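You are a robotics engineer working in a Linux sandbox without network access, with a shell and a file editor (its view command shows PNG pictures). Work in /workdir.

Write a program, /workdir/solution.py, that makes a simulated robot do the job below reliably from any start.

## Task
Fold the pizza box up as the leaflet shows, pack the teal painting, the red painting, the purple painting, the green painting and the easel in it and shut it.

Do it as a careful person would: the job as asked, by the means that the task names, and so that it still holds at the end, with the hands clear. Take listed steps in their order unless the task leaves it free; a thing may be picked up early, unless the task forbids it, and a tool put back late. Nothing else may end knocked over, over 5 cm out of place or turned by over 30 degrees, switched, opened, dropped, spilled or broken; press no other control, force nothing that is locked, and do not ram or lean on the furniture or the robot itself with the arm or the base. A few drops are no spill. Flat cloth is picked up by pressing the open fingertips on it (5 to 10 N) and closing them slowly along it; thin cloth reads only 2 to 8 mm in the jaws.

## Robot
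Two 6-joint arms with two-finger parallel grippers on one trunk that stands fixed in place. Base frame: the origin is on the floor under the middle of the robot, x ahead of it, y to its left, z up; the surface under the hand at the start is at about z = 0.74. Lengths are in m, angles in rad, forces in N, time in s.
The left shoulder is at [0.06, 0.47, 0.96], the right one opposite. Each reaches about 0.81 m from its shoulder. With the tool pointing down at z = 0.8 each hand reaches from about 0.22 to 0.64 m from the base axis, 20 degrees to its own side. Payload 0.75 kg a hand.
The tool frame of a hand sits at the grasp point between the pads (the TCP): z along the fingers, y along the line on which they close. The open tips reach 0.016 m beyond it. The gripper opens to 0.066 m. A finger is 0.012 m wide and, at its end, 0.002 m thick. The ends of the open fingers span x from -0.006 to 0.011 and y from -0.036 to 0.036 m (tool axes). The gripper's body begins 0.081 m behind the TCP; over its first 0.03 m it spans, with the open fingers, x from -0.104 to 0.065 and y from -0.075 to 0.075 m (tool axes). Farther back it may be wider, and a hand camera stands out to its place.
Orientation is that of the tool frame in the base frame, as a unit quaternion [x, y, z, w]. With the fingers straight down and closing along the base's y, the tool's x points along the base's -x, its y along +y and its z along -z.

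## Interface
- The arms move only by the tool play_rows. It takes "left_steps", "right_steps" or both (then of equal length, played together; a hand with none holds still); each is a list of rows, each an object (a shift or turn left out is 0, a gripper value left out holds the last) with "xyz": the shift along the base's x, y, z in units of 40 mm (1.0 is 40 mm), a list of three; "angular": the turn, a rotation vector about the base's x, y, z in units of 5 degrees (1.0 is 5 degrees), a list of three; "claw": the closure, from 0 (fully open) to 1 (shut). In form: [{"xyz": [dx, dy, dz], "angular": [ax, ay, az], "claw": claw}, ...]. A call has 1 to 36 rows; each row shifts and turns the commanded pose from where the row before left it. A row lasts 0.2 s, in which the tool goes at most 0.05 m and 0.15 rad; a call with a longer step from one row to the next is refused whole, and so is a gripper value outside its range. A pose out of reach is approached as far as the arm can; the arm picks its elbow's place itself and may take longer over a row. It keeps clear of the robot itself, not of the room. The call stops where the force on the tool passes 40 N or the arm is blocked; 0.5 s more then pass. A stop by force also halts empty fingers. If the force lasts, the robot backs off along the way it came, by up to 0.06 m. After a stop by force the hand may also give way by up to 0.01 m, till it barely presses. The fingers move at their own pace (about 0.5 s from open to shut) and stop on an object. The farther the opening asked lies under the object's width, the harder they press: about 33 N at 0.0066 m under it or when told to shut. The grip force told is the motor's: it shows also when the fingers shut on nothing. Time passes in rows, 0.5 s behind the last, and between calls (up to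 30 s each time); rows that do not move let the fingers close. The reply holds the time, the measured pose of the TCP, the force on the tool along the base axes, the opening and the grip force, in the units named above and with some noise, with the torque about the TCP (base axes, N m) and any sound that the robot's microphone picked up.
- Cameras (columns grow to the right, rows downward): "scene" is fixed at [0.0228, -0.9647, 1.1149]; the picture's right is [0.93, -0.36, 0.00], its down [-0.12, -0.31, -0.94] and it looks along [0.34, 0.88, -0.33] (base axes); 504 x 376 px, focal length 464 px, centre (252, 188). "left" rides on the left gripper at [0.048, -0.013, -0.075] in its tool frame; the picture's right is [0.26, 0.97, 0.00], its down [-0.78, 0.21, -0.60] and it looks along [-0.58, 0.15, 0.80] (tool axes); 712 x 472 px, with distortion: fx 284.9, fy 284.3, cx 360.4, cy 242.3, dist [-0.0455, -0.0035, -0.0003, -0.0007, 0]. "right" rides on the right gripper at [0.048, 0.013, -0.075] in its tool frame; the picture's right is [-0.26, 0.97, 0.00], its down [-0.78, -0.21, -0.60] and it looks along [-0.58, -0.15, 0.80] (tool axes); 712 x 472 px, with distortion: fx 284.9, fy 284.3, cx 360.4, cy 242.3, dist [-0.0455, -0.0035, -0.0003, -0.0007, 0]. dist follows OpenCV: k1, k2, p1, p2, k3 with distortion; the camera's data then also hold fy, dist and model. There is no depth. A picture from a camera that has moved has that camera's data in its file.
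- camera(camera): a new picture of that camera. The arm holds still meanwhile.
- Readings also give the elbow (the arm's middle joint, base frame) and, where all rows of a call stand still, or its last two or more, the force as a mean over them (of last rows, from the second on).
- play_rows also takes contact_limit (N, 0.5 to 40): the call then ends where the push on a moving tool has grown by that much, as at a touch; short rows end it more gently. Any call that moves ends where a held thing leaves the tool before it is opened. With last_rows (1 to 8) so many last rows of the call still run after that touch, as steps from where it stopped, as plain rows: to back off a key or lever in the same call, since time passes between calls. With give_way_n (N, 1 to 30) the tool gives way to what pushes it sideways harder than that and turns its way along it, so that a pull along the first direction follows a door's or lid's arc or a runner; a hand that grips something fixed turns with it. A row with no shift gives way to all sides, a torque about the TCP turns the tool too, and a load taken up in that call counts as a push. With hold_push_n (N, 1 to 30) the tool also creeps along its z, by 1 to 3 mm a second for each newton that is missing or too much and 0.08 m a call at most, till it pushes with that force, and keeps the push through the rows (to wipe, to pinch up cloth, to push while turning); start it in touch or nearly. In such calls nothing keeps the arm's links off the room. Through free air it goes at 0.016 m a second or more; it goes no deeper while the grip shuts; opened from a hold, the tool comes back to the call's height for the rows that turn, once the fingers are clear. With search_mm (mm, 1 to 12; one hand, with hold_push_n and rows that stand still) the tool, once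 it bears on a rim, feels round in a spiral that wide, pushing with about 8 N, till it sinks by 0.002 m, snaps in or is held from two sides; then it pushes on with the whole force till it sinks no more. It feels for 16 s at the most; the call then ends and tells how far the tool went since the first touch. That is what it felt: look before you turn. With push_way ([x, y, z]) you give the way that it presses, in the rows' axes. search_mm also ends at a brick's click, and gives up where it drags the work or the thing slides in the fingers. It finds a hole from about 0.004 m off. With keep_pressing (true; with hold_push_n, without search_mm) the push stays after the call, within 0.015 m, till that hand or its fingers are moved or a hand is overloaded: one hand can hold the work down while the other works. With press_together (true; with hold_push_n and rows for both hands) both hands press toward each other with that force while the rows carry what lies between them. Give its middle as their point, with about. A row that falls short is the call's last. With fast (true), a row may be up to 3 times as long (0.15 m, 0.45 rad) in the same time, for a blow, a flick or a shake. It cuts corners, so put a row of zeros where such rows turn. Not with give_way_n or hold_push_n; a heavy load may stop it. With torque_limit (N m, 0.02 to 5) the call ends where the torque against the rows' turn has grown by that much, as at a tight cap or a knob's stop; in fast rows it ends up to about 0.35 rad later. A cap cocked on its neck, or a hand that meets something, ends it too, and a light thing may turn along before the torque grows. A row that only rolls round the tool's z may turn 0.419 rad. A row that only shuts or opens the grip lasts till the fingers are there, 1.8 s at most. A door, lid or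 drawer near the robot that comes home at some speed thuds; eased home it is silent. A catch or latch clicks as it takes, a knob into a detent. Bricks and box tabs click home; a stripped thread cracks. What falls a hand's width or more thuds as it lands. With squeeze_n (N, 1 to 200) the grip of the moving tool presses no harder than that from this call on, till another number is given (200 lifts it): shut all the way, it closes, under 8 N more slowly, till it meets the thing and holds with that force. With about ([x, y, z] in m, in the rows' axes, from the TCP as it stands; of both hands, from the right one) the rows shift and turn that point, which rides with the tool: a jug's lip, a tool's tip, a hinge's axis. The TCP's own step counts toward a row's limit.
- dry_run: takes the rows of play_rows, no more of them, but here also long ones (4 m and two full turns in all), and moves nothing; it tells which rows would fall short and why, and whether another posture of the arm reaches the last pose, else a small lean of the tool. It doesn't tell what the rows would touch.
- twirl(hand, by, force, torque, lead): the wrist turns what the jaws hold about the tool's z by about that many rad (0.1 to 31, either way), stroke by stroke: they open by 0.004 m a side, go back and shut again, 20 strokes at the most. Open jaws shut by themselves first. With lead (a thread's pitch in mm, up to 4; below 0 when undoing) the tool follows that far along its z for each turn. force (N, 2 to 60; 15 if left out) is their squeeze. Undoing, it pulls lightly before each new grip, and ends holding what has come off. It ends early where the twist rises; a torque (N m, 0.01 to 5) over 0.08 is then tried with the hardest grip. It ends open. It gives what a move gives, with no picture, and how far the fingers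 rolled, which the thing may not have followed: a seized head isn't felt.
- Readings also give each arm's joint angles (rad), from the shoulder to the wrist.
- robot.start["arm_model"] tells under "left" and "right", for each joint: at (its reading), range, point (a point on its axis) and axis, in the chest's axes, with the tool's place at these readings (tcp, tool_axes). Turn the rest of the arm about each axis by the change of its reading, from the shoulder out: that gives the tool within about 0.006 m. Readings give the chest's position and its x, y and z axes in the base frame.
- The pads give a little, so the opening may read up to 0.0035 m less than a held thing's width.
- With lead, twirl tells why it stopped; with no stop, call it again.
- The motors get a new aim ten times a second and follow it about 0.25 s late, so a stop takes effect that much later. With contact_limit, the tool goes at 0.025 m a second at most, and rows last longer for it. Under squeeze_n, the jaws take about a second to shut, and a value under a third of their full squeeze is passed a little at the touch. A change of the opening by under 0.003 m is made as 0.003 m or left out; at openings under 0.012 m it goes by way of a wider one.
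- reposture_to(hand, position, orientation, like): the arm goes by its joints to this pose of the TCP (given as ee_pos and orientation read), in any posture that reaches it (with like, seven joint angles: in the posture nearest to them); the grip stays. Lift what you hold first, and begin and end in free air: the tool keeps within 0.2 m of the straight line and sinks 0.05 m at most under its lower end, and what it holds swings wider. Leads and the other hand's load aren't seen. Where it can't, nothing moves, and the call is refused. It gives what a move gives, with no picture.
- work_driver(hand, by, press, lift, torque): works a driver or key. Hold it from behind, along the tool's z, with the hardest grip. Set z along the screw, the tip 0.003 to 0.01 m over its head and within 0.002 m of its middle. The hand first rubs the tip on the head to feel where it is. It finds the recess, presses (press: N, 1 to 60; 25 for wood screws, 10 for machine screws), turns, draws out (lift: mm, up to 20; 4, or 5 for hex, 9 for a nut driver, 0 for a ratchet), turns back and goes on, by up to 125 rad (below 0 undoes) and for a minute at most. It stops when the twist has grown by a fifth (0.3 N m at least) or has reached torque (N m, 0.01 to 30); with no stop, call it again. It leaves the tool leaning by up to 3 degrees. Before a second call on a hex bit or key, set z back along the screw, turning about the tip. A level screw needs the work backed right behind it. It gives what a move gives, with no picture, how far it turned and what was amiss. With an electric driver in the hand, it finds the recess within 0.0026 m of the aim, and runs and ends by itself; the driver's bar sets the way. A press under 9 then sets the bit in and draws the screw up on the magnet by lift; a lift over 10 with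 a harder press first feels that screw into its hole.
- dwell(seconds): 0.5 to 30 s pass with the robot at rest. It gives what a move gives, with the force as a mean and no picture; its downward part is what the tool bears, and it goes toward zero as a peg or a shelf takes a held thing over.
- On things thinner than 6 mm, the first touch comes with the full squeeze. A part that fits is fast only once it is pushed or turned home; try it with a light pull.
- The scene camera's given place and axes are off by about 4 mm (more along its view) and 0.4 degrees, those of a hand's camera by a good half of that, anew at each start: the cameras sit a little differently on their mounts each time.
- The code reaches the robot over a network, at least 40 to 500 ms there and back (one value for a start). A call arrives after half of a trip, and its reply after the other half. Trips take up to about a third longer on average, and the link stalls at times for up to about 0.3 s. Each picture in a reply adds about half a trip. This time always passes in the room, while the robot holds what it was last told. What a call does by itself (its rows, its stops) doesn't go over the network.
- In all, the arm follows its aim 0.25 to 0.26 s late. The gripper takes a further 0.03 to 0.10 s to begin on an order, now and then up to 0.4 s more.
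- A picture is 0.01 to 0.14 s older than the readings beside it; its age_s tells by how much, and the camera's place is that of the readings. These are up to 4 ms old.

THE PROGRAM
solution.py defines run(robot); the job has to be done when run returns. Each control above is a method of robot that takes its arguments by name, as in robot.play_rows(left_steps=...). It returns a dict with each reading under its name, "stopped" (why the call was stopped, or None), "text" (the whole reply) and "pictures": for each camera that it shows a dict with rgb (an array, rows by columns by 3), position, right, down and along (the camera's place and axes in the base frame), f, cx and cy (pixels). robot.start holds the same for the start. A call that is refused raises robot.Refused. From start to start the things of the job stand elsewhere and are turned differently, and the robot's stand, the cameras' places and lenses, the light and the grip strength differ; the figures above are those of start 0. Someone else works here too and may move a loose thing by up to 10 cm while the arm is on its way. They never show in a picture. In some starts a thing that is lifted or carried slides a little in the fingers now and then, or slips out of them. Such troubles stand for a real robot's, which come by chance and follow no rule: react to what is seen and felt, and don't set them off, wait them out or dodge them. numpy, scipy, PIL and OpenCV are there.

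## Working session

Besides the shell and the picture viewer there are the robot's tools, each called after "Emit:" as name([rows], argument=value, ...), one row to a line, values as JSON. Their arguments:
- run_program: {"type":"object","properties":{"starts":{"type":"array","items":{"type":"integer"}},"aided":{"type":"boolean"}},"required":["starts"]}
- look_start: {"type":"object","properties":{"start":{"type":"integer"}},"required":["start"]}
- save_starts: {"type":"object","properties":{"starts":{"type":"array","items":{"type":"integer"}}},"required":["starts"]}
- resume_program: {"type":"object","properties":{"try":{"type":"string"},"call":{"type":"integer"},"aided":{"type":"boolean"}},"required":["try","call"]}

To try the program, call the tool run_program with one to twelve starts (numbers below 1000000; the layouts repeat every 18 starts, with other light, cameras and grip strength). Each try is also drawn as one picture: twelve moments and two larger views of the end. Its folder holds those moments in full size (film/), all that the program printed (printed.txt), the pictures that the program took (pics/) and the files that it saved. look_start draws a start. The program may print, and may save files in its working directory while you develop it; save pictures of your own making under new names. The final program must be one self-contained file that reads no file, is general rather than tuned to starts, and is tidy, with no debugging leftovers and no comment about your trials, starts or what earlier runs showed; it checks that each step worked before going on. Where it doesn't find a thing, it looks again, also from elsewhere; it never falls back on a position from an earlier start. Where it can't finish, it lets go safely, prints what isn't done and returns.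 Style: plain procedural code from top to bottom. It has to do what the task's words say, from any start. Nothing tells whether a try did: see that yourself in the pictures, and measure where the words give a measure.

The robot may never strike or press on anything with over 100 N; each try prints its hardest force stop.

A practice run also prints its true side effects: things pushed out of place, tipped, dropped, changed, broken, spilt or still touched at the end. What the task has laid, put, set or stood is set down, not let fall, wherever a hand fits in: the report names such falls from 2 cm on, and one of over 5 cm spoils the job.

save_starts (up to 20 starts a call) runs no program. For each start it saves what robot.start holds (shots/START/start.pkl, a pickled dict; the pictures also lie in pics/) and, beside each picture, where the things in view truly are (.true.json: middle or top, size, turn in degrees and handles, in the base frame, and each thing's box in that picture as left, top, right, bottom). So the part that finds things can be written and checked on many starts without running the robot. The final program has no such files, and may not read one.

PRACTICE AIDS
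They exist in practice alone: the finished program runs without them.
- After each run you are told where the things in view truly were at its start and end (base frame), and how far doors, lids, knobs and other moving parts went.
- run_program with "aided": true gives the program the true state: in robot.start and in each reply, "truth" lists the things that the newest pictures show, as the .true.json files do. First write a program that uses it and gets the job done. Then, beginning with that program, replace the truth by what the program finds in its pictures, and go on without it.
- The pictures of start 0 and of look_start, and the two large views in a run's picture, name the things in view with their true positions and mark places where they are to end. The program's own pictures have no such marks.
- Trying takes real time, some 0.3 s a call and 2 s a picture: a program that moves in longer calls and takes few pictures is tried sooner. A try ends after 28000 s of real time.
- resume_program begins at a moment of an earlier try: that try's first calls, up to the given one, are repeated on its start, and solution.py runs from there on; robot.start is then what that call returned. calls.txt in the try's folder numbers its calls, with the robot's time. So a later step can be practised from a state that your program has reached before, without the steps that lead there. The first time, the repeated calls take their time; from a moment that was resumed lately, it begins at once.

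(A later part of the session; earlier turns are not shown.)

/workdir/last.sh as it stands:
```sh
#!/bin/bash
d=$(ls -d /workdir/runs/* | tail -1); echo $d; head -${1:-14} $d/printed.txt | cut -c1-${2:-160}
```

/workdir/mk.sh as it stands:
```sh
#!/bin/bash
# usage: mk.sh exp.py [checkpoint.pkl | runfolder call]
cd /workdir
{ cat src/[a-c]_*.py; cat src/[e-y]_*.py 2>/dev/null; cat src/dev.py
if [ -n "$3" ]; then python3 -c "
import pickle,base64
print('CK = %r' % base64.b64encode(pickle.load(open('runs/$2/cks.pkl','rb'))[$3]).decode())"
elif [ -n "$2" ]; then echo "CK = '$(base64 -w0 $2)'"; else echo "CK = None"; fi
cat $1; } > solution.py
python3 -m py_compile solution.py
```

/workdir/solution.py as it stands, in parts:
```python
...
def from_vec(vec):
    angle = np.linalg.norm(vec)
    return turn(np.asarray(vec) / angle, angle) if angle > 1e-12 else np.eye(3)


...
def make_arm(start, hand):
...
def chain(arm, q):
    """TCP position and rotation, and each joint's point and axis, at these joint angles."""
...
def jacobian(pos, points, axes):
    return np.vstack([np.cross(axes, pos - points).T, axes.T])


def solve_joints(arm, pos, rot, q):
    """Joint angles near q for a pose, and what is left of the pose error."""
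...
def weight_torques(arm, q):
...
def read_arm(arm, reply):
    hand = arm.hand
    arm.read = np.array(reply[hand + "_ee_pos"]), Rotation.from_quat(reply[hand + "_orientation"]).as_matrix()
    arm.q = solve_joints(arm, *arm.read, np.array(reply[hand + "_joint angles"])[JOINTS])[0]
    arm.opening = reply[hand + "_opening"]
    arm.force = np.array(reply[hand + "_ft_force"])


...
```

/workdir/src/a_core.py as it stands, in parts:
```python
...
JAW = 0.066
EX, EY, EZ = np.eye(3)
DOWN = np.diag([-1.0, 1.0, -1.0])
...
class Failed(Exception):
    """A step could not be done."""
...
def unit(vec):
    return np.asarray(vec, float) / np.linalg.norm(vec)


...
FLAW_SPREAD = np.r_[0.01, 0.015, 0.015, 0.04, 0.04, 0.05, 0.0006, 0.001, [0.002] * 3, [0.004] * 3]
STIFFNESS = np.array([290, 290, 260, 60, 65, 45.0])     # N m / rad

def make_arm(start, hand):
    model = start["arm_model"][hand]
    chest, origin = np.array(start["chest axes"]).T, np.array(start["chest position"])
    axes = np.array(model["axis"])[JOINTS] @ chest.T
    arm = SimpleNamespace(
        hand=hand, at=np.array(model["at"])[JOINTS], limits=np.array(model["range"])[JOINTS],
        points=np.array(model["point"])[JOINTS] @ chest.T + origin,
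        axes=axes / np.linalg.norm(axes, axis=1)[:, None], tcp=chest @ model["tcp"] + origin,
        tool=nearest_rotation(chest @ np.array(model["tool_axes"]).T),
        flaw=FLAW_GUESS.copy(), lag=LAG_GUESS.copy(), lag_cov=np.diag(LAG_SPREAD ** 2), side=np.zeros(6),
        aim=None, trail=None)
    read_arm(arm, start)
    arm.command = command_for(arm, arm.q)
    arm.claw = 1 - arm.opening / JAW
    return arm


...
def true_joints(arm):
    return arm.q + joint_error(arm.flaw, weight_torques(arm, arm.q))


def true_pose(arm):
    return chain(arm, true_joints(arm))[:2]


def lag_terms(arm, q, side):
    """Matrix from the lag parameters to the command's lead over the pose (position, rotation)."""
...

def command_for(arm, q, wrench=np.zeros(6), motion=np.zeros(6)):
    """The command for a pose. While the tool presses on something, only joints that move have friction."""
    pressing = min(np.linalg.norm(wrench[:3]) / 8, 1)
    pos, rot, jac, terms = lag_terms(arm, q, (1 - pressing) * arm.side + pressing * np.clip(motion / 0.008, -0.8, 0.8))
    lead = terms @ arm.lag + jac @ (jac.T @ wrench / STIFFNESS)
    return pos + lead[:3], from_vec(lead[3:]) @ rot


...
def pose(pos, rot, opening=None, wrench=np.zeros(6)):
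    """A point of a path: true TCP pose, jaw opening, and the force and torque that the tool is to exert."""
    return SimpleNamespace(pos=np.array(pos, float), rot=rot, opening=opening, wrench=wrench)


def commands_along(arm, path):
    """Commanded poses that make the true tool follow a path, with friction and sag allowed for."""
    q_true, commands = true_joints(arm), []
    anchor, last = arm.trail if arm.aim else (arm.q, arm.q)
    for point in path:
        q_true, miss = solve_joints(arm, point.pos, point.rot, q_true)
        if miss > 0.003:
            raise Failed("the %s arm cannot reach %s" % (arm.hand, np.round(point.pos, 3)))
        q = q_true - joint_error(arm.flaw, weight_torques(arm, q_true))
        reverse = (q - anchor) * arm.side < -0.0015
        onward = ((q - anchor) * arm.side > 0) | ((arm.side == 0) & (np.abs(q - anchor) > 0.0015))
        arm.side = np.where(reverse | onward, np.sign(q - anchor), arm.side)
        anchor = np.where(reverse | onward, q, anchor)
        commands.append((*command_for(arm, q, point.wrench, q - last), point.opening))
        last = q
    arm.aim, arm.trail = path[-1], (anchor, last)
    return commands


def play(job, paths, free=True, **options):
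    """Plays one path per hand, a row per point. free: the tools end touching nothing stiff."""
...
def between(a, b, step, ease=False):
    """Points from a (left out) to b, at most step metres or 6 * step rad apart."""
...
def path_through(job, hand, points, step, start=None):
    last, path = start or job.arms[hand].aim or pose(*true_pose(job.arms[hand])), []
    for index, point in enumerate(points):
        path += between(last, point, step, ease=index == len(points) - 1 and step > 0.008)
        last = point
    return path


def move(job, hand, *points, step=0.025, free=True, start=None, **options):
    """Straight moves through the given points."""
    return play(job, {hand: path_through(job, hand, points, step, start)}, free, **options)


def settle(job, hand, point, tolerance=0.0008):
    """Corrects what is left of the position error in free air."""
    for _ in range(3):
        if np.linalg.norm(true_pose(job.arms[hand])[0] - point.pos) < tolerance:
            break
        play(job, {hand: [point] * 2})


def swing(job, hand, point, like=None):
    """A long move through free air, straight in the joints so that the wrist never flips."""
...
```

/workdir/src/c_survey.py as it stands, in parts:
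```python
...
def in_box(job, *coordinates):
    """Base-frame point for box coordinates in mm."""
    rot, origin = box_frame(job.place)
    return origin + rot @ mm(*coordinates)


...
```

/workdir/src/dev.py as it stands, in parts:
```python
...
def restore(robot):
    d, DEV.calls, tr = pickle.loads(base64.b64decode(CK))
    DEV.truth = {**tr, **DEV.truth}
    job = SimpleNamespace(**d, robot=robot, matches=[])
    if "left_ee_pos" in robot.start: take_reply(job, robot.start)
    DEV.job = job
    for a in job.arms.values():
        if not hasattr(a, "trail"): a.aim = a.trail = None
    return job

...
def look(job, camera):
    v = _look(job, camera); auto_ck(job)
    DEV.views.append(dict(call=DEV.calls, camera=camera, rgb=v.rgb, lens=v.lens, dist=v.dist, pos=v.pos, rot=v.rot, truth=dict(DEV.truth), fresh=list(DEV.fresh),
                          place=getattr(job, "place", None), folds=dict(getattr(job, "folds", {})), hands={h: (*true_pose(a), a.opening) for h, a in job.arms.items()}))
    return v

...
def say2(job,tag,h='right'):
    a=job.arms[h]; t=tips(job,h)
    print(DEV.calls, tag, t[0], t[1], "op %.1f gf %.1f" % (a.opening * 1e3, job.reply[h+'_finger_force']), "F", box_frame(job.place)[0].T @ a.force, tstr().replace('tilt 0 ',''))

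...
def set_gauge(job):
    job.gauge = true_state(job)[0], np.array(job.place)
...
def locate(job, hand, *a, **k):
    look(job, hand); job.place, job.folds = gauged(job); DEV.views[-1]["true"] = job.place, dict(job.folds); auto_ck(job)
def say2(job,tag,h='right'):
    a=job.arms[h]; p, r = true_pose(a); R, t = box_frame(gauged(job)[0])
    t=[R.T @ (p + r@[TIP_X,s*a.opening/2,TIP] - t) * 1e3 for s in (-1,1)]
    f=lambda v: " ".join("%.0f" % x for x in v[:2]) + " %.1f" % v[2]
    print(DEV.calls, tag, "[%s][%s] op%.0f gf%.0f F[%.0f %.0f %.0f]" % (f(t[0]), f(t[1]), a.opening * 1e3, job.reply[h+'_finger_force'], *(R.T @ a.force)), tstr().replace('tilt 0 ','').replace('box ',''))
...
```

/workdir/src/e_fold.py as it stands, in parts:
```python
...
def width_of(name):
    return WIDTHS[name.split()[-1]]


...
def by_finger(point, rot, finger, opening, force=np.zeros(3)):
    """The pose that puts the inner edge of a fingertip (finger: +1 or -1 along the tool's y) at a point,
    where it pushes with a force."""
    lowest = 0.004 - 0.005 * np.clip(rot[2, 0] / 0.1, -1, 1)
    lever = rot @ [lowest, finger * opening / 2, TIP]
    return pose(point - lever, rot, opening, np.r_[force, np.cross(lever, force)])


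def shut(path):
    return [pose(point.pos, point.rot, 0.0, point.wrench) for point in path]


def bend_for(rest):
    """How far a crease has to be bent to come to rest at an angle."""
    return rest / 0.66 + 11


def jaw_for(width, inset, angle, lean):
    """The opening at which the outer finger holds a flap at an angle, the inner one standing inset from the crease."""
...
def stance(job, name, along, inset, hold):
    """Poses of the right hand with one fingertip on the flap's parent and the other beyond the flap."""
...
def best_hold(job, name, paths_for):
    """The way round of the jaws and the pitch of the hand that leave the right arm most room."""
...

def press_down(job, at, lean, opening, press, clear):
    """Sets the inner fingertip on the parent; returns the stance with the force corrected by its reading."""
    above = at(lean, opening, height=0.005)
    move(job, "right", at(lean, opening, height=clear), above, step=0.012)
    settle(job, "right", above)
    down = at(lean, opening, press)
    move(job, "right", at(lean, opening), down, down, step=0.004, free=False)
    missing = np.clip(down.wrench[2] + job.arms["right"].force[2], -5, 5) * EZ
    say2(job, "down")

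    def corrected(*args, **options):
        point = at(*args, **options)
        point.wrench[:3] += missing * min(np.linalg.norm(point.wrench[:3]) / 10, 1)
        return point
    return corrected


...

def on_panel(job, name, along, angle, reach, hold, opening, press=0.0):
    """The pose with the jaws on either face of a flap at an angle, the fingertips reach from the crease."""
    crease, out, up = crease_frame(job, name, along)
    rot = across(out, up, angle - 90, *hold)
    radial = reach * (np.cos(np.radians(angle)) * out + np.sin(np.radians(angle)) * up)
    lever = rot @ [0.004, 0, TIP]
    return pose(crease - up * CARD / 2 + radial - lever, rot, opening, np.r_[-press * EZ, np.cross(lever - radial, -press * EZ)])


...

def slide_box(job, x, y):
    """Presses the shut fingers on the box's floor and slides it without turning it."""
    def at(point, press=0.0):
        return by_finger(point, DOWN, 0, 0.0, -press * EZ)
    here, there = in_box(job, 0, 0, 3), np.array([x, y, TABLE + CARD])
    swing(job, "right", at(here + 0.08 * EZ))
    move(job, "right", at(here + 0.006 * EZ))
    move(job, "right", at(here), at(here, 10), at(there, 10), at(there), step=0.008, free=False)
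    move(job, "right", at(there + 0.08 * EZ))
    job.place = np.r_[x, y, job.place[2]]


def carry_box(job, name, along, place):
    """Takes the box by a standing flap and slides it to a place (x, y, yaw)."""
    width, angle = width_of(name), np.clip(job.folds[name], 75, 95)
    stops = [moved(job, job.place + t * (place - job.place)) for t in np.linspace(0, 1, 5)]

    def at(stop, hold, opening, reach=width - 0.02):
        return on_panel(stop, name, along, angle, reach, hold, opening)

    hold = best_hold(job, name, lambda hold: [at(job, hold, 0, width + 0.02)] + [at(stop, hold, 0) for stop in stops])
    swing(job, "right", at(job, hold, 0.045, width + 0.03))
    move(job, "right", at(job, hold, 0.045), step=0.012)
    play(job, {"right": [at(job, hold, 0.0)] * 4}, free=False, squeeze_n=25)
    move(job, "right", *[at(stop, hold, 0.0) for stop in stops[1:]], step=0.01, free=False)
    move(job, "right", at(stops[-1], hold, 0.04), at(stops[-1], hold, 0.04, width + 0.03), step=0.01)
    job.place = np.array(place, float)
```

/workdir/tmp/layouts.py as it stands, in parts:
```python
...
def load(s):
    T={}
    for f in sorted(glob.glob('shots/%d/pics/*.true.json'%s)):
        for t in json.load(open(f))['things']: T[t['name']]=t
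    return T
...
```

```bash
cd /workdir; python3 - <<'EOF'
s=open('src/e_fold.py').read()
a=s.index('def press_down'); b=s.index('def on_panel')
s=s[:a]+'''def with_jaws(path, opening=None, less=0.0):
    """The same poses with another jaw command."""
    return [pose(p.pos, p.rot, max(p.opening - less, 0) if opening is None else opening, p.wrench) for p in path]


def late_jaws(path):
    """The jaws answer sooner than the arm, so they get their commands a row later."""
    return [pose(p.pos, p.rot, q.opening, p.wrench) for p, q in zip(path + path[-1:], path[:1] + path)]


def press_down(job, at, lean, opening, press, clear):
    """Sets the inner fingertip on the parent; returns the stance with the force corrected by its reading."""
    above = at(lean, opening, height=0.005)
    move(job, "right", at(lean, opening, height=clear), above, step=0.012)
    settle(job, "right", above)
    down = at(lean, opening, press)
    move(job, "right", at(lean, opening), down, down, step=0.004, free=False)
    missing = np.clip(down.wrench[2] + job.arms["right"].force[2], -5, 5) * EZ
    say2(job, "down")

    def corrected(*args, **options):
        point = at(*args, **options)
        point.wrench[:3] += missing * min(np.linalg.norm(point.wrench[:3]) / 10, 1)
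        return point
    return corrected


def let_go(job, at, lean, press, stages, clear):
    """Lets a flap spring back through (lean, opening) stages while the inner fingertip still holds the box down."""
    arm = job.arms["right"]
    if arm.aim:
        start = at(lean, arm.opening, press)
        path = path_through(job, "right", [at(lean, arm.opening, 13)] + [at(*stage, 13) for stage in stages], 0.0025, start)
        play(job, {"right": late_jaws(path + between(path[-1], at(*stages[-1]), 0.005))}, free=False)
    pos, rot = true_pose(arm)
    move(job, "right", pose(pos + 0.003 * EZ, rot, arm.opening), pose(pos + clear * unit(EZ - rot[:, 2]), rot, arm.opening),
         step=0.012, squeeze_n=200)
    say2(job, "up")


def lift_stroke(job, name, along, hold, squeeze=10):
    """One fingertip presses on the parent, the other grips the flap's edge, and the hand rolls inward."""
    arm, width, angle = job.arms["right"], width_of(name), job.folds[name]
    flat, lean, rise = angle < 9, 40, width * np.sin(np.radians(angle))
    inset = min(JAW - 0.005 - jaw_for(width, 0, angle, 0), 0.024)
    opening = min(jaw_for(width, inset, angle, 0) + 0.005, JAW)
    first, press, squeeze = (-1.8, 22, squeeze) if flat else (0, 17, 7)
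    at = press_down(job, stance(job, name, along, inset, hold), first, opening, press, rise + 0.012)
    play(job, {"right": with_jaws([at(first, opening - 0.003, press)] * 4, 0.0)}, free=False, squeeze_n=6)
    say2(job, "squeeze")
    gripped = arm.opening
    inset = gripped - width * np.cos(np.radians(angle))

    def span(k):
        k = np.radians(k)
        return inset * np.cos(k) + np.sqrt(max(width ** 2 - (rise + inset * np.sin(k)) ** 2, 0.0003))

    path = []
    if flat:    # the outer fingertip goes right down to the table, to get all of the card's edge
        first = -3.7
        path = with_jaws([at(first, gripped, press)] * 3, gripped + 0.003) + with_jaws([at(first, gripped, press)] * 3, gripped - 0.003)
    leans = np.r_[first + (lean - first) * np.linspace(0, 1, 17)[1:] ** 1.3, lean]
    path += with_jaws([at(k, span(k), press - 0.1 * k * flat, 2) for k in leans], less=0.006)
    play(job, {"right": path}, free=False, squeeze_n=squeeze)
    say2(job, "roll %.0f" % (span(lean) * 1e3))
    let_go(job, at, lean, 17, [(lean - 6, min(max(inset * 0.8 + width + 0.002, arm.opening + 0.004), JAW))], 0.05)


def hook_stroke(job, name, along, hold, goal):
    """With one fingertip on the parent, the other pulls the standing flap over to the goal angle."""
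    width, angle, lean = width_of(name), job.folds[name], 38
    inset = min(JAW - 0.005 - jaw_for(width, 0, angle, 0), width)
    opening = min(jaw_for(width, inset, angle, 0) + 0.005, JAW)
    at = press_down(job, stance(job, name, along, inset, hold), 0, opening, 16, width + 0.012)
    stages = [(lean * min(1.6 * t, 1), angle + t * (goal - angle)) for t in np.linspace(0, 1, 25)[1:]]
    path = [at(k, min(jaw_for(width, inset, bent, k), opening), 16) for k, bent in stages]
    play(job, {"right": late_jaws(path)}, free=False)
    say2(job, "hook %.0f op %.1f" % (goal, path[-1].opening * 1e3))
    let_go(job, at, lean, 16, [(k, min(jaw_for(width, inset, 75, k), JAW)) for k in (15,)], 0.06)


def raise_flap(job, name, along, target):
    """Lifts a flap in strokes, and over-bends it, until it rests at the target angle."""
    width = width_of(name)

    def trial(hold):
        near, far = stance(job, name, along, 0.012, hold), stance(job, name, along, width, hold)
        return [near(0, JAW, height=0.08), near(-4, JAW), near(40, 0.05)] + [far(38, 0.025)] * (target > 55)

    hold, goal = best_hold(job, name, trial), 0
    print("--", name, hold)
    for _ in range(10):
        swing(job, "right", stance(job, name, along, 0.012, hold)(0, JAW, height=0.09))
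        locate(job, "right", name)
        angle = job.folds[name]
        if angle > target - 3:
            return
        if _ and angle < last + 0.5: raise Failed("no progress")
        last = angle
        if angle < 50:
            lift_stroke(job, name, along, hold)
        else:
            goal = goal + min(target - angle, 8) / 0.66 if goal else bend_for(target)
            hook_stroke(job, name, along, hold, goal)
    raise Failed("the %s did not stay up" % name)


'''+s[b:]
a=s.index('def slide_box'); b=s.index('def carry_box')
s=s[:a]+s[b:]
open('src/e_fold.py','w').write(s)
EOF
cat > dev/x13.py <<'EOF'
def experiment(job):
    if not hasattr(job,'gauge'): look(job,'right'); set_gauge(job)
    raise_flap(job,'near side',0,88)
    carry_box(job,'near side',0,np.array([0.40,-0.32,-0.05])); locate(job,'right'); print(job.place*1e3)
    raise_flap(job,'far side',0,88)
EOF
./mk.sh dev/x13.py runs/016_start5/ck_cal.pkl
```

```text
(no output)
```

Emit:
resume_program(try="016_start5", call=20, aided=true)

```text
start 5: the program ran to its end; ended at 82 s after 15 calls; force stops 0; side effects: none; picture: runs/034_start5/film.png
truly, at the start (base frame, m): pizza box middle [0.465, -0.241, 0.741], turned -176.0 degrees; teal painting middle [0.482, 0.176, 0.757], turned -111.0 degrees; pizza box inside top [0.465, -0.243, 0.743], turned -176.0 degrees; red painting middle [0.449, 0.092, 0.757], turned -110.0 degrees; purple painting middle [0.57, 0.142, 0.757], turned -112.0 degrees; green painting middle [0.538, 0.058, 0.757], turned -109.0 degrees; easel middle [0.643, 0.066, 0.758], turned -111.0 degrees; pizza box right front ear middle [0.336, -0.133, 0.741], turned to -0.0 degrees (shut 90.0, open 0.0); pizza box right side middle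 [0.344, -0.25, 0.741], turned to 0.0 degrees (shut 90.0, open 0.0); pizza box front wall middle [0.456, -0.125, 0.741], turned to -0.0 degrees (shut 90.0, open 0.0); pizza box wall top middle [0.454, -0.098, 0.741], turned to -0.0 degrees (shut 90.0, open 0.0); pizza box inner wall middle [0.452, -0.071, 0.741], turned to 0.0 degrees (shut 90.0, open 0.0); mini painting board middle [0.554, 0.1, 0.744], turned -111.0 degrees; pizza box right back ear middle [0.353, -0.365, 0.741], turned to 0.0 degrees (shut 90.0, open 0.0); pizza box back wall middle [0.474, -0.356, 0.741], turned to -0.0 degrees (shut 90.0, open 0.0); pizza box left front ear middle [0.576, -0.115, 0.741], turned to -0.0 degrees (shut 90.0, open 0.0)
truly, at the end (base frame, m): pizza box middle [0.468, -0.239, 0.742], turned -176.0 degrees; teal painting middle [0.482, 0.176, 0.757], turned -111.0 degrees; pizza box inside top [0.468, -0.241, 0.743], turned -176.0 degrees; red painting middle [0.449, 0.092, 0.757], turned -110.0 degrees; purple painting middle [0.57, 0.142, 0.757], turned -112.0 degrees; green painting middle [0.538, 0.058, 0.757], turned -109.0 degrees; easel middle [0.643, 0.066, 0.758], turned -111.0 degrees; pizza box right side middle [0.348, -0.248, 0.742], turned to 0.1 degrees (shut 90.0, open 0.0); pizza box right back ear middle [0.357, -0.363, 0.742], turned to 0.0 degrees (shut 90.0, open 0.0); pizza box right front ear middle [0.339, -0.131, 0.742], turned to 0.0 degrees (shut 90.0, open 0.0); pizza box back wall middle [0.477, -0.355, 0.742], turned to -0.0 degrees (shut 90.0, open 0.0); pizza box front wall middle [0.459, -0.124, 0.742], turned to 0.0 degrees (shut 90.0, open 0.0); pizza box wall top middle [0.457, -0.096, 0.742], turned to -0.0 degrees (shut 90.0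, open 0.0); pizza box inner wall middle [0.455, -0.07, 0.742], turned to -0.0 degrees (shut 90.0, open 0.0); pizza box right lid wing middle [0.375, -0.476, 0.742], turned to 0.0 degrees (shut 90.0, open 0.0); pizza box left side middle [0.588, -0.23, 0.742], turned to 0.0 degrees (shut 90.0, open 0.0)
truly, parts that move: pizza box right front ear turns from 90 (shut) to 0 (open) degrees: -0 at the start, -0 to -0 on the way, 0 at the end; pizza box right side turns from 90 (shut) to 0 (open) degrees: 0 at the start, 0 to 0.1 on the way, 0.1 at the end; pizza box front wall turns from 90 (shut) to 0 (open) degrees: -0 at the start, -0 to -0 on the way, 0 at the end; pizza box wall top turns from 90 (shut) to 0 (open) degrees: -0 at the start, -0 to -0 on the way, -0 at the end; pizza box inner wall turns from 90 (shut) to 0 (open) degrees: 0 at the start, 0 to 0 on the way, -0 at the end; pizza box right back ear turns from 90 (shut) to 0 (open) degrees: 0 at the start, 0 to 0 on the way, 0 at the end; pizza box back wall turns from 90 (shut) to 0 (open) degrees: -0 at the start, -0 to -0 on the way, -0 at the end; pizza box left front ear turns from 90 (shut) to 0 (open) degrees: -0 at the start, -0 to -0 on the way, -0 at the end
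-- near side (-1, 0)
29 down [-151 -2 0.8][-85 -2 2.7] op66 gf1 F[-1 -0 16] 465 -241 741 yaw 4 | 
30 squeeze [-143 -2 1.1][-85 -2 2.8] op59 gf4 F[-1 -0 19] 463 -241 741 yaw 4 | 
31 roll 56 [-127 -1 35.0][-89 -1 3.3] op50 gf0 F[-17 -8 27] 463 -240 741 yaw 5 | 
33 up [-122 -2 84.1][-73 -2 51.2] op59 gf0 F[1 -0 -6] 468 -239 742 yaw 4 | 
FAILED no progress
```

```bash
cd /workdir; ./last.sh 20
```

```text
/workdir/runs/034_start5
-- near side (-1, 0)
29 down [-151 -2 0.8][-85 -2 2.7] op66 gf1 F[-1 -0 16] 465 -241 741 yaw 4 | 
30 squeeze [-143 -2 1.1][-85 -2 2.8] op59 gf4 F[-1 -0 19] 463 -241 741 yaw 4 | 
31 roll 56 [-127 -1 35.0][-89 -1 3.3] op50 gf0 F[-17 -8 27] 463 -240 741 yaw 5 | 
33 up [-122 -2 84.1][-73 -2 51.2] op59 gf0 F[1 -0 -6] 468 -239 742 yaw 4 | 
FAILED no progress
```

```bash
cd /workdir; cat > dev/x16.py <<'EOF'
def test(job,name,hold,top,push=3,along=0):
    h='right'; arm=job.arms[h]; width=width_of(name); inset=JAW-0.004-width; first=-2.8; press=25
    swing(job,h,stance(job,name,along,inset,hold)(0,JAW,height=0.07)); locate(job,h)
    print('--',name,hold,top,'start %.0f'%job.folds[name])
    at=press_down(job,stance(job,name,along,inset,hold),first,JAW,press,0.03)
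    play(job,{h:shut([at(first,JAW-0.003,press,push)]*5)},free=False,squeeze_n=14); say2(job,'sq')
    op=arm.opening
    play(job,{h:shut([at(k,op,press,push) for k in np.r_[np.linspace(first,top,8),top]])},free=False,squeeze_n=16); say2(job,'roll')
    for s in (12,10,8,6,4,2):
        if arm.opening<op-0.008: break
        play(job,{h:shut([at(top,op,press,0)]*3)},free=False,squeeze_n=s); say2(job,'s%d'%s)
    pos,rot=true_pose(arm); op=arm.opening
    move(job,h,pose(pos,rot,op),pose(pos+0.015*EZ,rot,op),at(0,JAW,height=0.06),step=0.01)
def experiment(job):
    h='right'; arm=job.arms[h]
    if not hasattr(job,'gauge'): look(job,'right'); set_gauge(job)
    p=lambda P,z=0: by_finger(in_box(job,-30,0,3+z),DOWN,0,0.05,-P*EZ)
    swing(job,h,p(0,40)); move(job,h,p(0,5),step=0.012); move(job,h,p(0),p(20),p(20),step=0.004,free=False)
    for s in (4,6,8,10,12,15):
        play(job,{h:shut([p(20)]*4)},free=False,squeeze_n=s); print(s,'op %.1f gf %.1f Fz %.0f'%(arm.opening*1e3,job.reply['right_finger_force'],arm.force[2]))
        if arm.opening<0.04: break
    move(job,h,p(0),p(0,40),step=0.01)
    test(job,'near side',(-1,0),3)
    test(job,'near side',(-1,0),16)
EOF
./mk.sh dev/x16.py runs/016_start5/ck_cal.pkl
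```

```text
(no output)
```

Emit:
resume_program(try="016_start5", call=20, aided=true)

```text
start 5: the program ran to its end; ended at 110 s after 29 calls; force stops 1, the hardest at 43 N; side effects: none; picture: runs/035_start5/film.png
truly, at the start (base frame, m): pizza box middle [0.465, -0.241, 0.741], turned -176.0 degrees; teal painting middle [0.482, 0.176, 0.757], turned -111.0 degrees; pizza box inside top [0.465, -0.243, 0.743], turned -176.0 degrees; red painting middle [0.449, 0.092, 0.757], turned -110.0 degrees; purple painting middle [0.57, 0.142, 0.757], turned -112.0 degrees; green painting middle [0.538, 0.058, 0.757], turned -109.0 degrees; easel middle [0.643, 0.066, 0.758], turned -111.0 degrees; pizza box right front ear middle [0.336, -0.133, 0.741], turned to -0.0 degrees (shut 90.0, open 0.0); pizza box right side middle [0.344, -0.25, 0.741], turned to 0.0 degrees (shut 90.0, open 0.0); pizza box front wall middle [0.456, -0.125, 0.741], turned to -0.0 degrees (shut 90.0, open 0.0); pizza box wall top middle [0.454, -0.098, 0.741], turned to -0.0 degrees (shut 90.0, open 0.0); pizza box inner wall middle [0.452, -0.071, 0.741], turned to 0.0 degrees (shut 90.0, open 0.0); mini painting board middle [0.554, 0.1, 0.744], turned -111.0 degrees; pizza box right back ear middle [0.353, -0.365, 0.741], turned to 0.0 degrees (shut 90.0, open 0.0); pizza box back wall middle [0.474, -0.356, 0.741], turned to -0.0 degrees (shut 90.0, open 0.0); pizza box left front ear middle [0.576, -0.115, 0.741], turned to -0.0 degrees (shut 90.0, open 0.0)
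truly, at the end (base frame, m): pizza box middle [0.468, -0.239, 0.742], turned -175.0 degrees; teal painting middle [0.482, 0.176, 0.757], turned -111.0 degrees; pizza box inside top [0.468, -0.241, 0.743], turned -175.0 degrees; red painting middle [0.449, 0.092, 0.757], turned -110.0 degrees; purple painting middle [0.57, 0.142, 0.757], turned -112.0 degrees; green painting middle [0.538, 0.058, 0.757], turned -109.0 degrees; easel middle [0.643, 0.066, 0.758], turned -111.0 degrees; pizza box right side middle [0.348, -0.249, 0.742], turned to 0.1 degrees (shut 90.0, open 0.0); pizza box right back ear middle [0.358, -0.364, 0.742], turned to 0.0 degrees (shut 90.0, open 0.0); pizza box right front ear middle [0.338, -0.132, 0.742], turned to 0.0 degrees (shut 90.0, open 0.0); pizza box back wall middle [0.478, -0.354, 0.742], turned to 0.0 degrees (shut 90.0, open 0.0); pizza box front wall middle [0.458, -0.123, 0.742], turned to 0.0 degrees (shut 90.0, open 0.0); pizza box wall top middle [0.456, -0.096, 0.742], turned to -0.0 degrees (shut 90.0, open 0.0); pizza box inner wall middle [0.453, -0.069, 0.742], turned to -0.0 degrees (shut 90.0, open 0.0); pizza box right lid wing middle [0.377, -0.477, 0.742], turned to 0.0 degrees (shut 90.0, open 0.0); pizza box left side middle [0.588, -0.229, 0.742], turned to 0.0 degrees (shut 90.0, open 0.0)
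truly, parts that move: pizza box right front ear turns from 90 (shut) to 0 (open) degrees: -0 at the start, -0 to -0 on the way, 0 at the end; pizza box right side turns from 90 (shut) to 0 (open) degrees: 0 at the start, 0 to 6.9 on the way, 0.1 at the end; pizza box front wall turns from 90 (shut) to 0 (open) degrees: -0 at the start, -0 to -0 on the way, 0 at the end; pizza box wall top turns from 90 (shut) to 0 (open) degrees: -0 at the start, -0 to -0 on the way, -0 at the end; pizza box inner wall turns from 90 (shut) to 0 (open) degrees: 0 at the start, 0 to 0 on the way, -0 at the end; pizza box right back ear turns from 90 (shut) to 0 (open) degrees: 0 at the start, 0 to 0 on the way, 0 at the end; pizza box back wall turns from 90 (shut) to 0 (open) degrees: -0 at the start, -0 to -0 on the way, 0 at the end; pizza box left front ear turns from 90 (shut) to 0 (open) degrees: -0 at the start, -0 to -0 on the way, 0 at the end
4 op 33.2 gf 2.8 Fz 15
-- near side (-1, 0) 3 start 0
31 down [-148 -1 0.5][-83 -2 3.7] op65 gf0 F[2 1 18] 466 -241 742 yaw 4 | 
32 sq [-143 -1 0.2][-88 -1 2.6] op55 gf12 F[-3 0 28] 465 -241 741 yaw 4 | 
33 roll [-143 -0 5.9][-88 -1 2.6] op55 gf15 F[-13 -5 28] 465 -240 741 yaw 4 | ns=7
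34 s12 [-143 -0 5.9][-88 -1 2.6] op55 gf14 F[-9 -4 29] 465 -240 741 yaw 5 | ns=7
35 s10 [-143 -0 5.9][-88 -1 2.6] op55 gf10 F[-9 -3 29] 465 -240 741 yaw 5 | ns=7
36 s8 [-142 -0 5.9][-88 -1 2.6] op55 gf10 F[-8 -2 31] 465 -240 741 yaw 5 | ns=7
37 s6 [-143 -0 5.9][-88 -1 2.6] op55 gf7 F[-8 -2 31] 465 -240 741 yaw 5 | ns=7
38 s4 [-143 -0 6.0][-88 -1 2.7] op55 gf4 F[-8 -3 29] 465 -240 741 yaw 5 | ns=7
39 s2 [-143 -0 6.0][-88 -1 2.6] op55 gf3 F[-8 -2 30] 465 -240 741 yaw 5 | ns=7
-- near side (-1, 0) 16 start 0
45 down [-148 -0 0.3][-84 -1 3.5] op64 gf0 F[5 3 18] 469 -240 742 yaw 4 | 
46 sq [-143 -0 0.1][-89 -1 2.5] op54 gf12 F[-6 -4 27] 468 -240 741 yaw 5 | 
  STOP 47 stopped in row 6 (right hand): the force on the tool passed its limit at 43 N (the reading
47 roll [-146 0 8.9][-90 0 3.1] op57 gf0 F[4 2 0] 472 -238 741 yaw 4 | 
48 s12 [-125 -2 11.5][-94 -1 3.1] op32 gf0 F[-1 1 23] 469 -238 741 yaw 5 |
```

```bash
cd /workdir; ./last.sh 10
```

```text
/workdir/runs/035_start5
4 op 33.2 gf 2.8 Fz 15
-- near side (-1, 0) 3 start 0
31 down [-148 -1 0.5][-83 -2 3.7] op65 gf0 F[2 1 18] 466 -241 742 yaw 4 | 
32 sq [-143 -1 0.2][-88 -1 2.6] op55 gf12 F[-3 0 28] 465 -241 741 yaw 4 | 
33 roll [-143 -0 5.9][-88 -1 2.6] op55 gf15 F[-13 -5 28] 465 -240 741 yaw 4 | ns=7
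34 s12 [-143 -0 5.9][-88 -1 2.6] op55 gf14 F[-9 -4 29] 465 -240 741 yaw 5 | ns=7
35 s10 [-143 -0 5.9][-88 -1 2.6] op55 gf10 F[-9 -3 29] 465 -240 741 yaw 5 | ns=7
36 s8 [-142 -0 5.9][-88 -1 2.6] op55 gf10 F[-8 -2 31] 465 -240 741 yaw 5 | ns=7
37 s6 [-143 -0 5.9][-88 -1 2.6] op55 gf7 F[-8 -2 31] 465 -240 741 yaw 5 | ns=7
38 s4 [-143 -0 6.0][-88 -1 2.7] op55 gf4 F[-8 -3 29] 465 -240 741 yaw 5 | ns=7
```

```bash
cd /workdir; cat > tmp/stiff3.py <<'EOF'
import sys,pickle,glob; sys.path.insert(0,'/workdir')
from solution import *
np.set_printoptions(precision=2)
st=pickle.load(open('shots/5/start.pkl','rb')); arm=make_arm(st,'right')
D=[]
for r in ['028','029','031','032','033','034','035']:
    for n,name,rep,c in pickle.load(open(glob.glob('runs/%s_*/log.pkl'%r)[0],'rb')):
        if name!='play_rows' or rep['stopped'] or not c: continue
        read_arm(arm,rep); (cp,cr),side,lag=c['right']
        pos,rot,pts,ax=chain(arm,arm.q); J=jacobian(pos,pts,ax)
        if abs(arm.q[4])<0.3: continue
        qc=solve_joints(arm,cp-lag[:3],from_vec(-rot@lag[3:6])@cr,arm.q)[0]
        D.append(np.r_[qc-arm.q,-J.T@np.r_[arm.force,rep['right_torque']],weight_torques(arm,arm.q)])
D=np.array(D); print(len(D))
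for j in range(6):
    A=np.c_[D[:,j],D[:,12+j],np.ones(len(D))]; x=np.linalg.lstsq(A,D[:,6+j],rcond=None)[0]; res=D[:,6+j]-A@x
    ok=np.abs(res)<2.5*res.std(); x=np.linalg.lstsq(A[ok],D[ok,6+j],rcond=None)[0]
    print(j,x,'res %.2f'%(D[ok,6+j]-A[ok]@x).std(),'std tau %.2f'%D[:,6+j].std())
print(lag*1e3)
EOF
python3 tmp/stiff3.py
```

```text
157
0 [66.77  0.   -0.04] res 0.30 std tau 0.66
1 [199.16   0.31   0.92] res 1.83 std tau 4.26
2 [261.49   0.68  -0.28] res 1.33 std tau 2.63
3 [25.53  1.47 -0.02] res 0.24 std tau 0.39
4 [87.92  4.13  0.09] res 1.24 std tau 1.58
5 [ 0.47 36.41  0.02] res 0.07 std tau 0.09
[ -0.67   1.13   2.06  -4.59  -5.25  -1.1    2.3    2.21   6.31   1.77   2.6    3.01  -2.22  -2.36 -11.07  -6.49   1.29  -0.45]
```

```bash
cd /workdir; sed -i 's/STIFFNESS = np.array(\[290, 290, 260, 60, 65, 45.0\])/STIFFNESS = np.array([215, 215, 200, 45, 48, 35.0])/' src/a_core.py; cat > dev/x16.py <<'EOF'
_cf=command_for
def command_for(arm,q,wrench=np.zeros(6),motion=None): return _cf(arm,q,wrench)
def test(job,name,hold,top,push=6,along=0):
    h='right'; arm=job.arms[h]; width=width_of(name); inset=JAW-0.004-width; first=-2.6; press=27
    swing(job,h,stance(job,name,along,inset,hold)(0,JAW,height=0.07)); locate(job,h)
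    print('--',name,hold,top,'start %.0f'%job.folds[name])
    at0=stance(job,name,along,inset,hold); bias=np.zeros(3)
    def at(*a):
        p=at0(*a); p.wrench[:3]+=bias; return p
    def reg(lean,op,press,push,s):
        for i in range(2):
            play(job,{h:shut([at(lean,op,press,push)]*4)},free=False,squeeze_n=s)
            bias[:]+=0.8*(at0(lean,op,press,push).wrench[:3]+arm.force)
    above=at0(first,JAW,height=0.005); move(job,h,above,step=0.012); settle(job,h,above)
    move(job,h,at(first,JAW),at(first,JAW,22),step=0.004,free=False); say2(job,'down')
    reg(first,JAW-0.004,press,push,7); say2(job,'sq')
    op=arm.opening
    play(job,{h:shut([at(k,op,press,push) for k in np.r_[first,first,np.arange(first,top,1.0),top]])},free=False,squeeze_n=13); say2(job,'roll')
    if arm.opening>op-0.008: reg(top,op,press,0,13); say2(job,'null')
    for s in (10,8,6,4,2):
        if arm.opening<op-0.008: break
        play(job,{h:shut([at(top,op,press,0)]*3)},free=False,squeeze_n=s); say2(job,'s%d'%s)
    pos,rot=true_pose(arm); op=arm.opening
    move(job,h,pose(pos,rot,op),pose(pos+0.015*EZ,rot,op),at0(0,JAW,height=0.06),step=0.01)
def experiment(job):
    h='right'; arm=job.arms[h]
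    if not hasattr(job,'gauge'): look(job,'right'); set_gauge(job)
    test(job,'near side',(-1,0),3.5)
    test(job,'near side',(-1,0),12)
EOF
./mk.sh dev/x16.py runs/016_start5/ck_cal.pkl
```

```text
(no output)
```

Emit:
resume_program(try="016_start5", call=20, aided=true)

```text
start 5: the program ran to its end; ended at 112 s after 35 calls; force stops 0; side effects: none; picture: runs/036_start5/film.png
truly, at the start (base frame, m): pizza box middle [0.465, -0.241, 0.741], turned -176.0 degrees; teal painting middle [0.482, 0.176, 0.757], turned -111.0 degrees; pizza box inside top [0.465, -0.243, 0.743], turned -176.0 degrees; red painting middle [0.449, 0.092, 0.757], turned -110.0 degrees; purple painting middle [0.57, 0.142, 0.757], turned -112.0 degrees; green painting middle [0.538, 0.058, 0.757], turned -109.0 degrees; easel middle [0.643, 0.066, 0.758], turned -111.0 degrees; pizza box right front ear middle [0.336, -0.133, 0.741], turned to -0.0 degrees (shut 90.0, open 0.0); pizza box right side middle [0.344, -0.25, 0.741], turned to 0.0 degrees (shut 90.0, open 0.0); pizza box front wall middle [0.456, -0.125, 0.741], turned to -0.0 degrees (shut 90.0, open 0.0); pizza box wall top middle [0.454, -0.098, 0.741], turned to -0.0 degrees (shut 90.0, open 0.0); pizza box inner wall middle [0.452, -0.071, 0.741], turned to 0.0 degrees (shut 90.0, open 0.0); mini painting board middle [0.554, 0.1, 0.744], turned -111.0 degrees; pizza box right back ear middle [0.353, -0.365, 0.741], turned to 0.0 degrees (shut 90.0, open 0.0); pizza box back wall middle [0.474, -0.356, 0.741], turned to -0.0 degrees (shut 90.0, open 0.0); pizza box left front ear middle [0.576, -0.115, 0.741], turned to -0.0 degrees (shut 90.0, open 0.0)
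truly, at the end (base frame, m): pizza box middle [0.464, -0.24, 0.742], turned -175.0 degrees; teal painting middle [0.482, 0.176, 0.757], turned -111.0 degrees; pizza box inside top [0.464, -0.241, 0.743], turned -175.0 degrees; red painting middle [0.449, 0.092, 0.757], turned -110.0 degrees; purple painting middle [0.57, 0.142, 0.757], turned -112.0 degrees; green painting middle [0.538, 0.058, 0.757], turned -109.0 degrees; easel middle [0.643, 0.066, 0.758], turned -111.0 degrees; pizza box right side middle [0.344, -0.25, 0.743], turned to 4.7 degrees (shut 90.0, open 0.0); pizza box right back ear middle [0.354, -0.365, 0.743], turned to 0.0 degrees (shut 90.0, open 0.0); pizza box right front ear middle [0.333, -0.133, 0.743], turned to 0.0 degrees (shut 90.0, open 0.0); pizza box back wall middle [0.474, -0.355, 0.742], turned to 0.0 degrees (shut 90.0, open 0.0); pizza box front wall middle [0.454, -0.124, 0.742], turned to 0.0 degrees (shut 90.0, open 0.0); pizza box wall top middle [0.451, -0.097, 0.742], turned to -0.0 degrees (shut 90.0, open 0.0); pizza box inner wall middle [0.449, -0.07, 0.742], turned to -0.0 degrees (shut 90.0, open 0.0); pizza box right lid wing middle [0.373, -0.478, 0.742], turned to 0.0 degrees (shut 90.0, open 0.0); pizza box left side middle [0.584, -0.229, 0.742], turned to 0.0 degrees (shut 90.0, open 0.0)
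truly, parts that move: pizza box right front ear turns from 90 (shut) to 0 (open) degrees: -0 at the start, -0 to -0 on the way, 0 at the end; pizza box right side turns from 90 (shut) to 0 (open) degrees: 0 at the start, 0 to 17.7 on the way, 4.7 at the end; pizza box front wall turns from 90 (shut) to 0 (open) degrees: -0 at the start, -0 to -0 on the way, 0 at the end; pizza box wall top turns from 90 (shut) to 0 (open) degrees: -0 at the start, -0 to -0 on the way, -0 at the end; pizza box inner wall turns from 90 (shut) to 0 (open) degrees: 0 at the start, 0 to 0 on the way, -0 at the end; pizza box right back ear turns from 90 (shut) to 0 (open) degrees: 0 at the start, 0 to 0 on the way, 0 at the end; pizza box back wall turns from 90 (shut) to 0 (open) degrees: -0 at the start, -0 to -0 on the way, 0 at the end; pizza box left front ear turns from 90 (shut) to 0 (open) degrees: -0 at the start, -0 to -0 on the way, -0 at the end
-- near side (-1, 0) 3.5 start 0
29 down [-148 -1 0.4][-83 -2 3.0] op65 gf0 F[3 2 22] 465 -241 741 yaw 4 | 
31 sq [-144 -1 0.3][-84 -1 2.7] op60 gf6 F[-4 -1 29] 463 -241 741 yaw 5 | 
32 roll [-143 -1 6.2][-84 -1 2.8] op58 gf12 F[-11 -2 24] 463 -240 741 yaw 5 | ns=7
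34 null [-143 -1 6.8][-84 -2 2.7] op58 gf12 F[-2 0 27] 463 -240 741 yaw 5 | ns=8
35 s10 [-143 -1 7.0][-85 -2 2.9] op58 gf12 F[0 1 26] 463 -240 741 yaw 5 | ns=8
36 s8 [-143 -1 7.1][-85 -2 2.9] op59 gf8 F[0 2 27] 463 -240 741 yaw 5 | ns=8
37 s6 [-143 -1 7.1][-85 -2 2.9] op58 gf7 F[1 2 28] 463 -241 741 yaw 5 | ns=8
38 s4 [-143 -1 7.1][-85 -2 2.9] op59 gf4 F[4 2 28] 463 -241 741 yaw 5 | ns=7
39 s2 [-143 -1 7.1][-85 -2 2.9] op59 gf4 F[2 3 27] 463 -241 741 yaw 5 | ns=7
-- near side (-1, 0) 12 start 0
44 down [-149 0 0.4][-84 -0 3.0] op65 gf0 F[5 3 21] 464 -241 741 yaw 5 | 
46 sq [-143 -0 0.4][-86 -0 2.6] op58 gf8 F[-1 3 23] 461 -240 741 yaw 5 | 
47 roll [-141 0 14.3][-85 0 3.0] op57 gf12 F[-16 -5 34] 462 -240 741 yaw 5 | ns=17
49 null [-141 -0 15.0][-86 -0 2.9] op57 gf12 F[-0 1 22] 462 -240 741 yaw 5 | ns=18
50 s10 [-141 0 15.0][-86 -0 3.0] op56 gf12 F[-1 0 29] 462 -240 741 yaw 5 | ns=18
51 s8 [-141 0 15.1][-85 -0 3.0] op57 gf7 F[-3 -0 30] 462 -240 741 yaw 5 | ns=18
52 s6 [-141 0 15.1][-85 -0 2.8] op57 gf7 F[-2 -0 30] 462 -240 741 yaw 5 | ns=18
53 s4 [-141 0 15.1][-85 -0 2.9] op57 gf4 F[3 2 32] 462 -240 741 yaw 5 | ns=18
54 s2 [-141 0 15.1][-85 -0 2.9] op57 gf3 F[3 1 32] 462 -240 741 yaw 5 | ns=18
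```

```bash
cd /workdir; python3 - <<'EOF'
s=open('src/a_core.py').read()
s=s.replace('''def command_for(arm, q, wrench=np.zeros(6), motion=np.zeros(6)):
    """The command for a pose. While the tool presses on something, only joints that move have friction."""
    pressing = min(np.linalg.norm(wrench[:3]) / 8, 1)
    pos, rot, jac, terms = lag_terms(arm, q, (1 - pressing) * arm.side + pressing * np.clip(motion / 0.008, -0.8, 0.8))
''','''def command_for(arm, q, wrench=np.zeros(6)):
    """The command for a pose. While the tool presses, friction is not allowed for, so that the force stays steady."""
    pos, rot, jac, terms = lag_terms(arm, q, arm.side * max(1 - np.linalg.norm(wrench[:3]) / 8, 0))
''')
s=s.replace('''    q_true, commands = true_joints(arm), []
    anchor, last = arm.trail if arm.aim else (arm.q, arm.q)
''','''    q_true, anchor, commands = true_joints(arm), arm.anchor if arm.aim else arm.q, []
''').replace('''        commands.append((*command_for(arm, q, point.wrench, q - last), point.opening))
        last = q
    arm.aim, arm.trail = path[-1], (anchor, last)
''','''        commands.append((*command_for(arm, q, point.wrench), point.opening))
    arm.aim, arm.anchor = path[-1], anchor
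''').replace("aim=None, trail=None)","aim=None, anchor=None)")
open('src/a_core.py','w').write(s)
s=open('src/dev.py').read()
s=s.replace('''if not hasattr(a, "trail"): a.aim = a.trail = None''','''if not hasattr(a, "anchor"): a.aim = a.anchor = None''')
open('src/dev.py','w').write(s)
s=open('src/e_fold.py').read()
a=s.index('def press_down'); b=s.index('def let_go')
s=s[:a]+'''def press_down(job, at, lean, opening, press, clear):
    """Sets the inner fingertip on the parent."""
    above = at(lean, opening, height=0.005)
    move(job, "right", at(lean, opening, height=clear), above, step=0.012)
    settle(job, "right", above)
    move(job, "right", at(lean, opening), at(lean, opening, press), at(lean, opening, press), step=0.004, free=False)
    say2(job, "down")


def trimmed(job, at):
    """The stance with its force corrected by what the reading lacks now."""
    arm = job.arms["right"]
    if arm.aim is None:
        return at
    missing = np.clip(0.7 * (arm.aim.wrench[:3] + arm.force), -5, 5)

    def corrected(*args, **options):
        point = at(*args, **options)
        point.wrench[:3] += missing * min(np.linalg.norm(point.wrench[:3]) / 10, 1)
        return point
    return corrected


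'''+s[b:]
a=s.index('def lift_stroke'); b=s.index('def hook_stroke')
s=s[:a]+'''def lift_stroke(job, name, along, hold, squeeze=13):
    """One fingertip presses on the parent, the other grips the flap's edge, and the hand rolls inward."""
    arm, width, angle = job.arms["right"], width_of(name), job.folds[name]
    flat, lean, rise = angle < 9, 40, width * np.sin(np.radians(angle))
    inset = min(JAW - 0.005 - jaw_for(width, 0, angle, 0), 0.024)
    opening = min(jaw_for(width, inset, angle, 0) + 0.005, JAW)
    first, press, push, squeeze = (-2.6, 25, 5, squeeze) if flat else (0, 16, 2, 7)
    at = stance(job, name, along, inset, hold)
    press_down(job, at, first, opening, press - 3, rise + 0.012)
    play(job, {"right": with_jaws([at(first, opening - 0.004, press, push)] * 5, 0.0)}, free=False, squeeze_n=6)
    say2(job, "squeeze")
    at, inset = trimmed(job, at), arm.opening - width * np.cos(np.radians(angle))

    def span(k):
        k = np.radians(k)
        return inset * np.cos(k) + np.sqrt(max(width ** 2 - (rise + inset * np.sin(k)) ** 2, 0.0003))

    leans = np.r_[[first] * 3, np.arange(first, 12, 1.0) if flat else [], np.arange(12.5 if flat else 2.5, lean + 1, 2.5)]
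    path = [at(k, span(k), np.interp(k, [8, 30], [press, 16]), np.interp(k, [8, 30], [push, 2])) for k in leans]
    play(job, {"right": with_jaws(path, 0.0)}, free=False, squeeze_n=squeeze)
    say2(job, "roll %.0f" % (span(lean) * 1e3))
    let_go(job, at, lean, 16, [(lean - 6, min(max(inset * 0.8 + width + 0.002, arm.opening + 0.004), JAW))], 0.05)


'''+s[b:]
s=s.replace("    at = press_down(job, stance(job, name, along, inset, hold), 0, opening, 16, width + 0.012)\n","    at = stance(job, name, along, inset, hold)\n    press_down(job, at, 0, opening, 16, width + 0.012)\n    at = trimmed(job, at)\n")
open('src/e_fold.py','w').write(s)
EOF
./mk.sh dev/x13.py runs/016_start5/ck_cal.pkl
```

```text
(no output)
```

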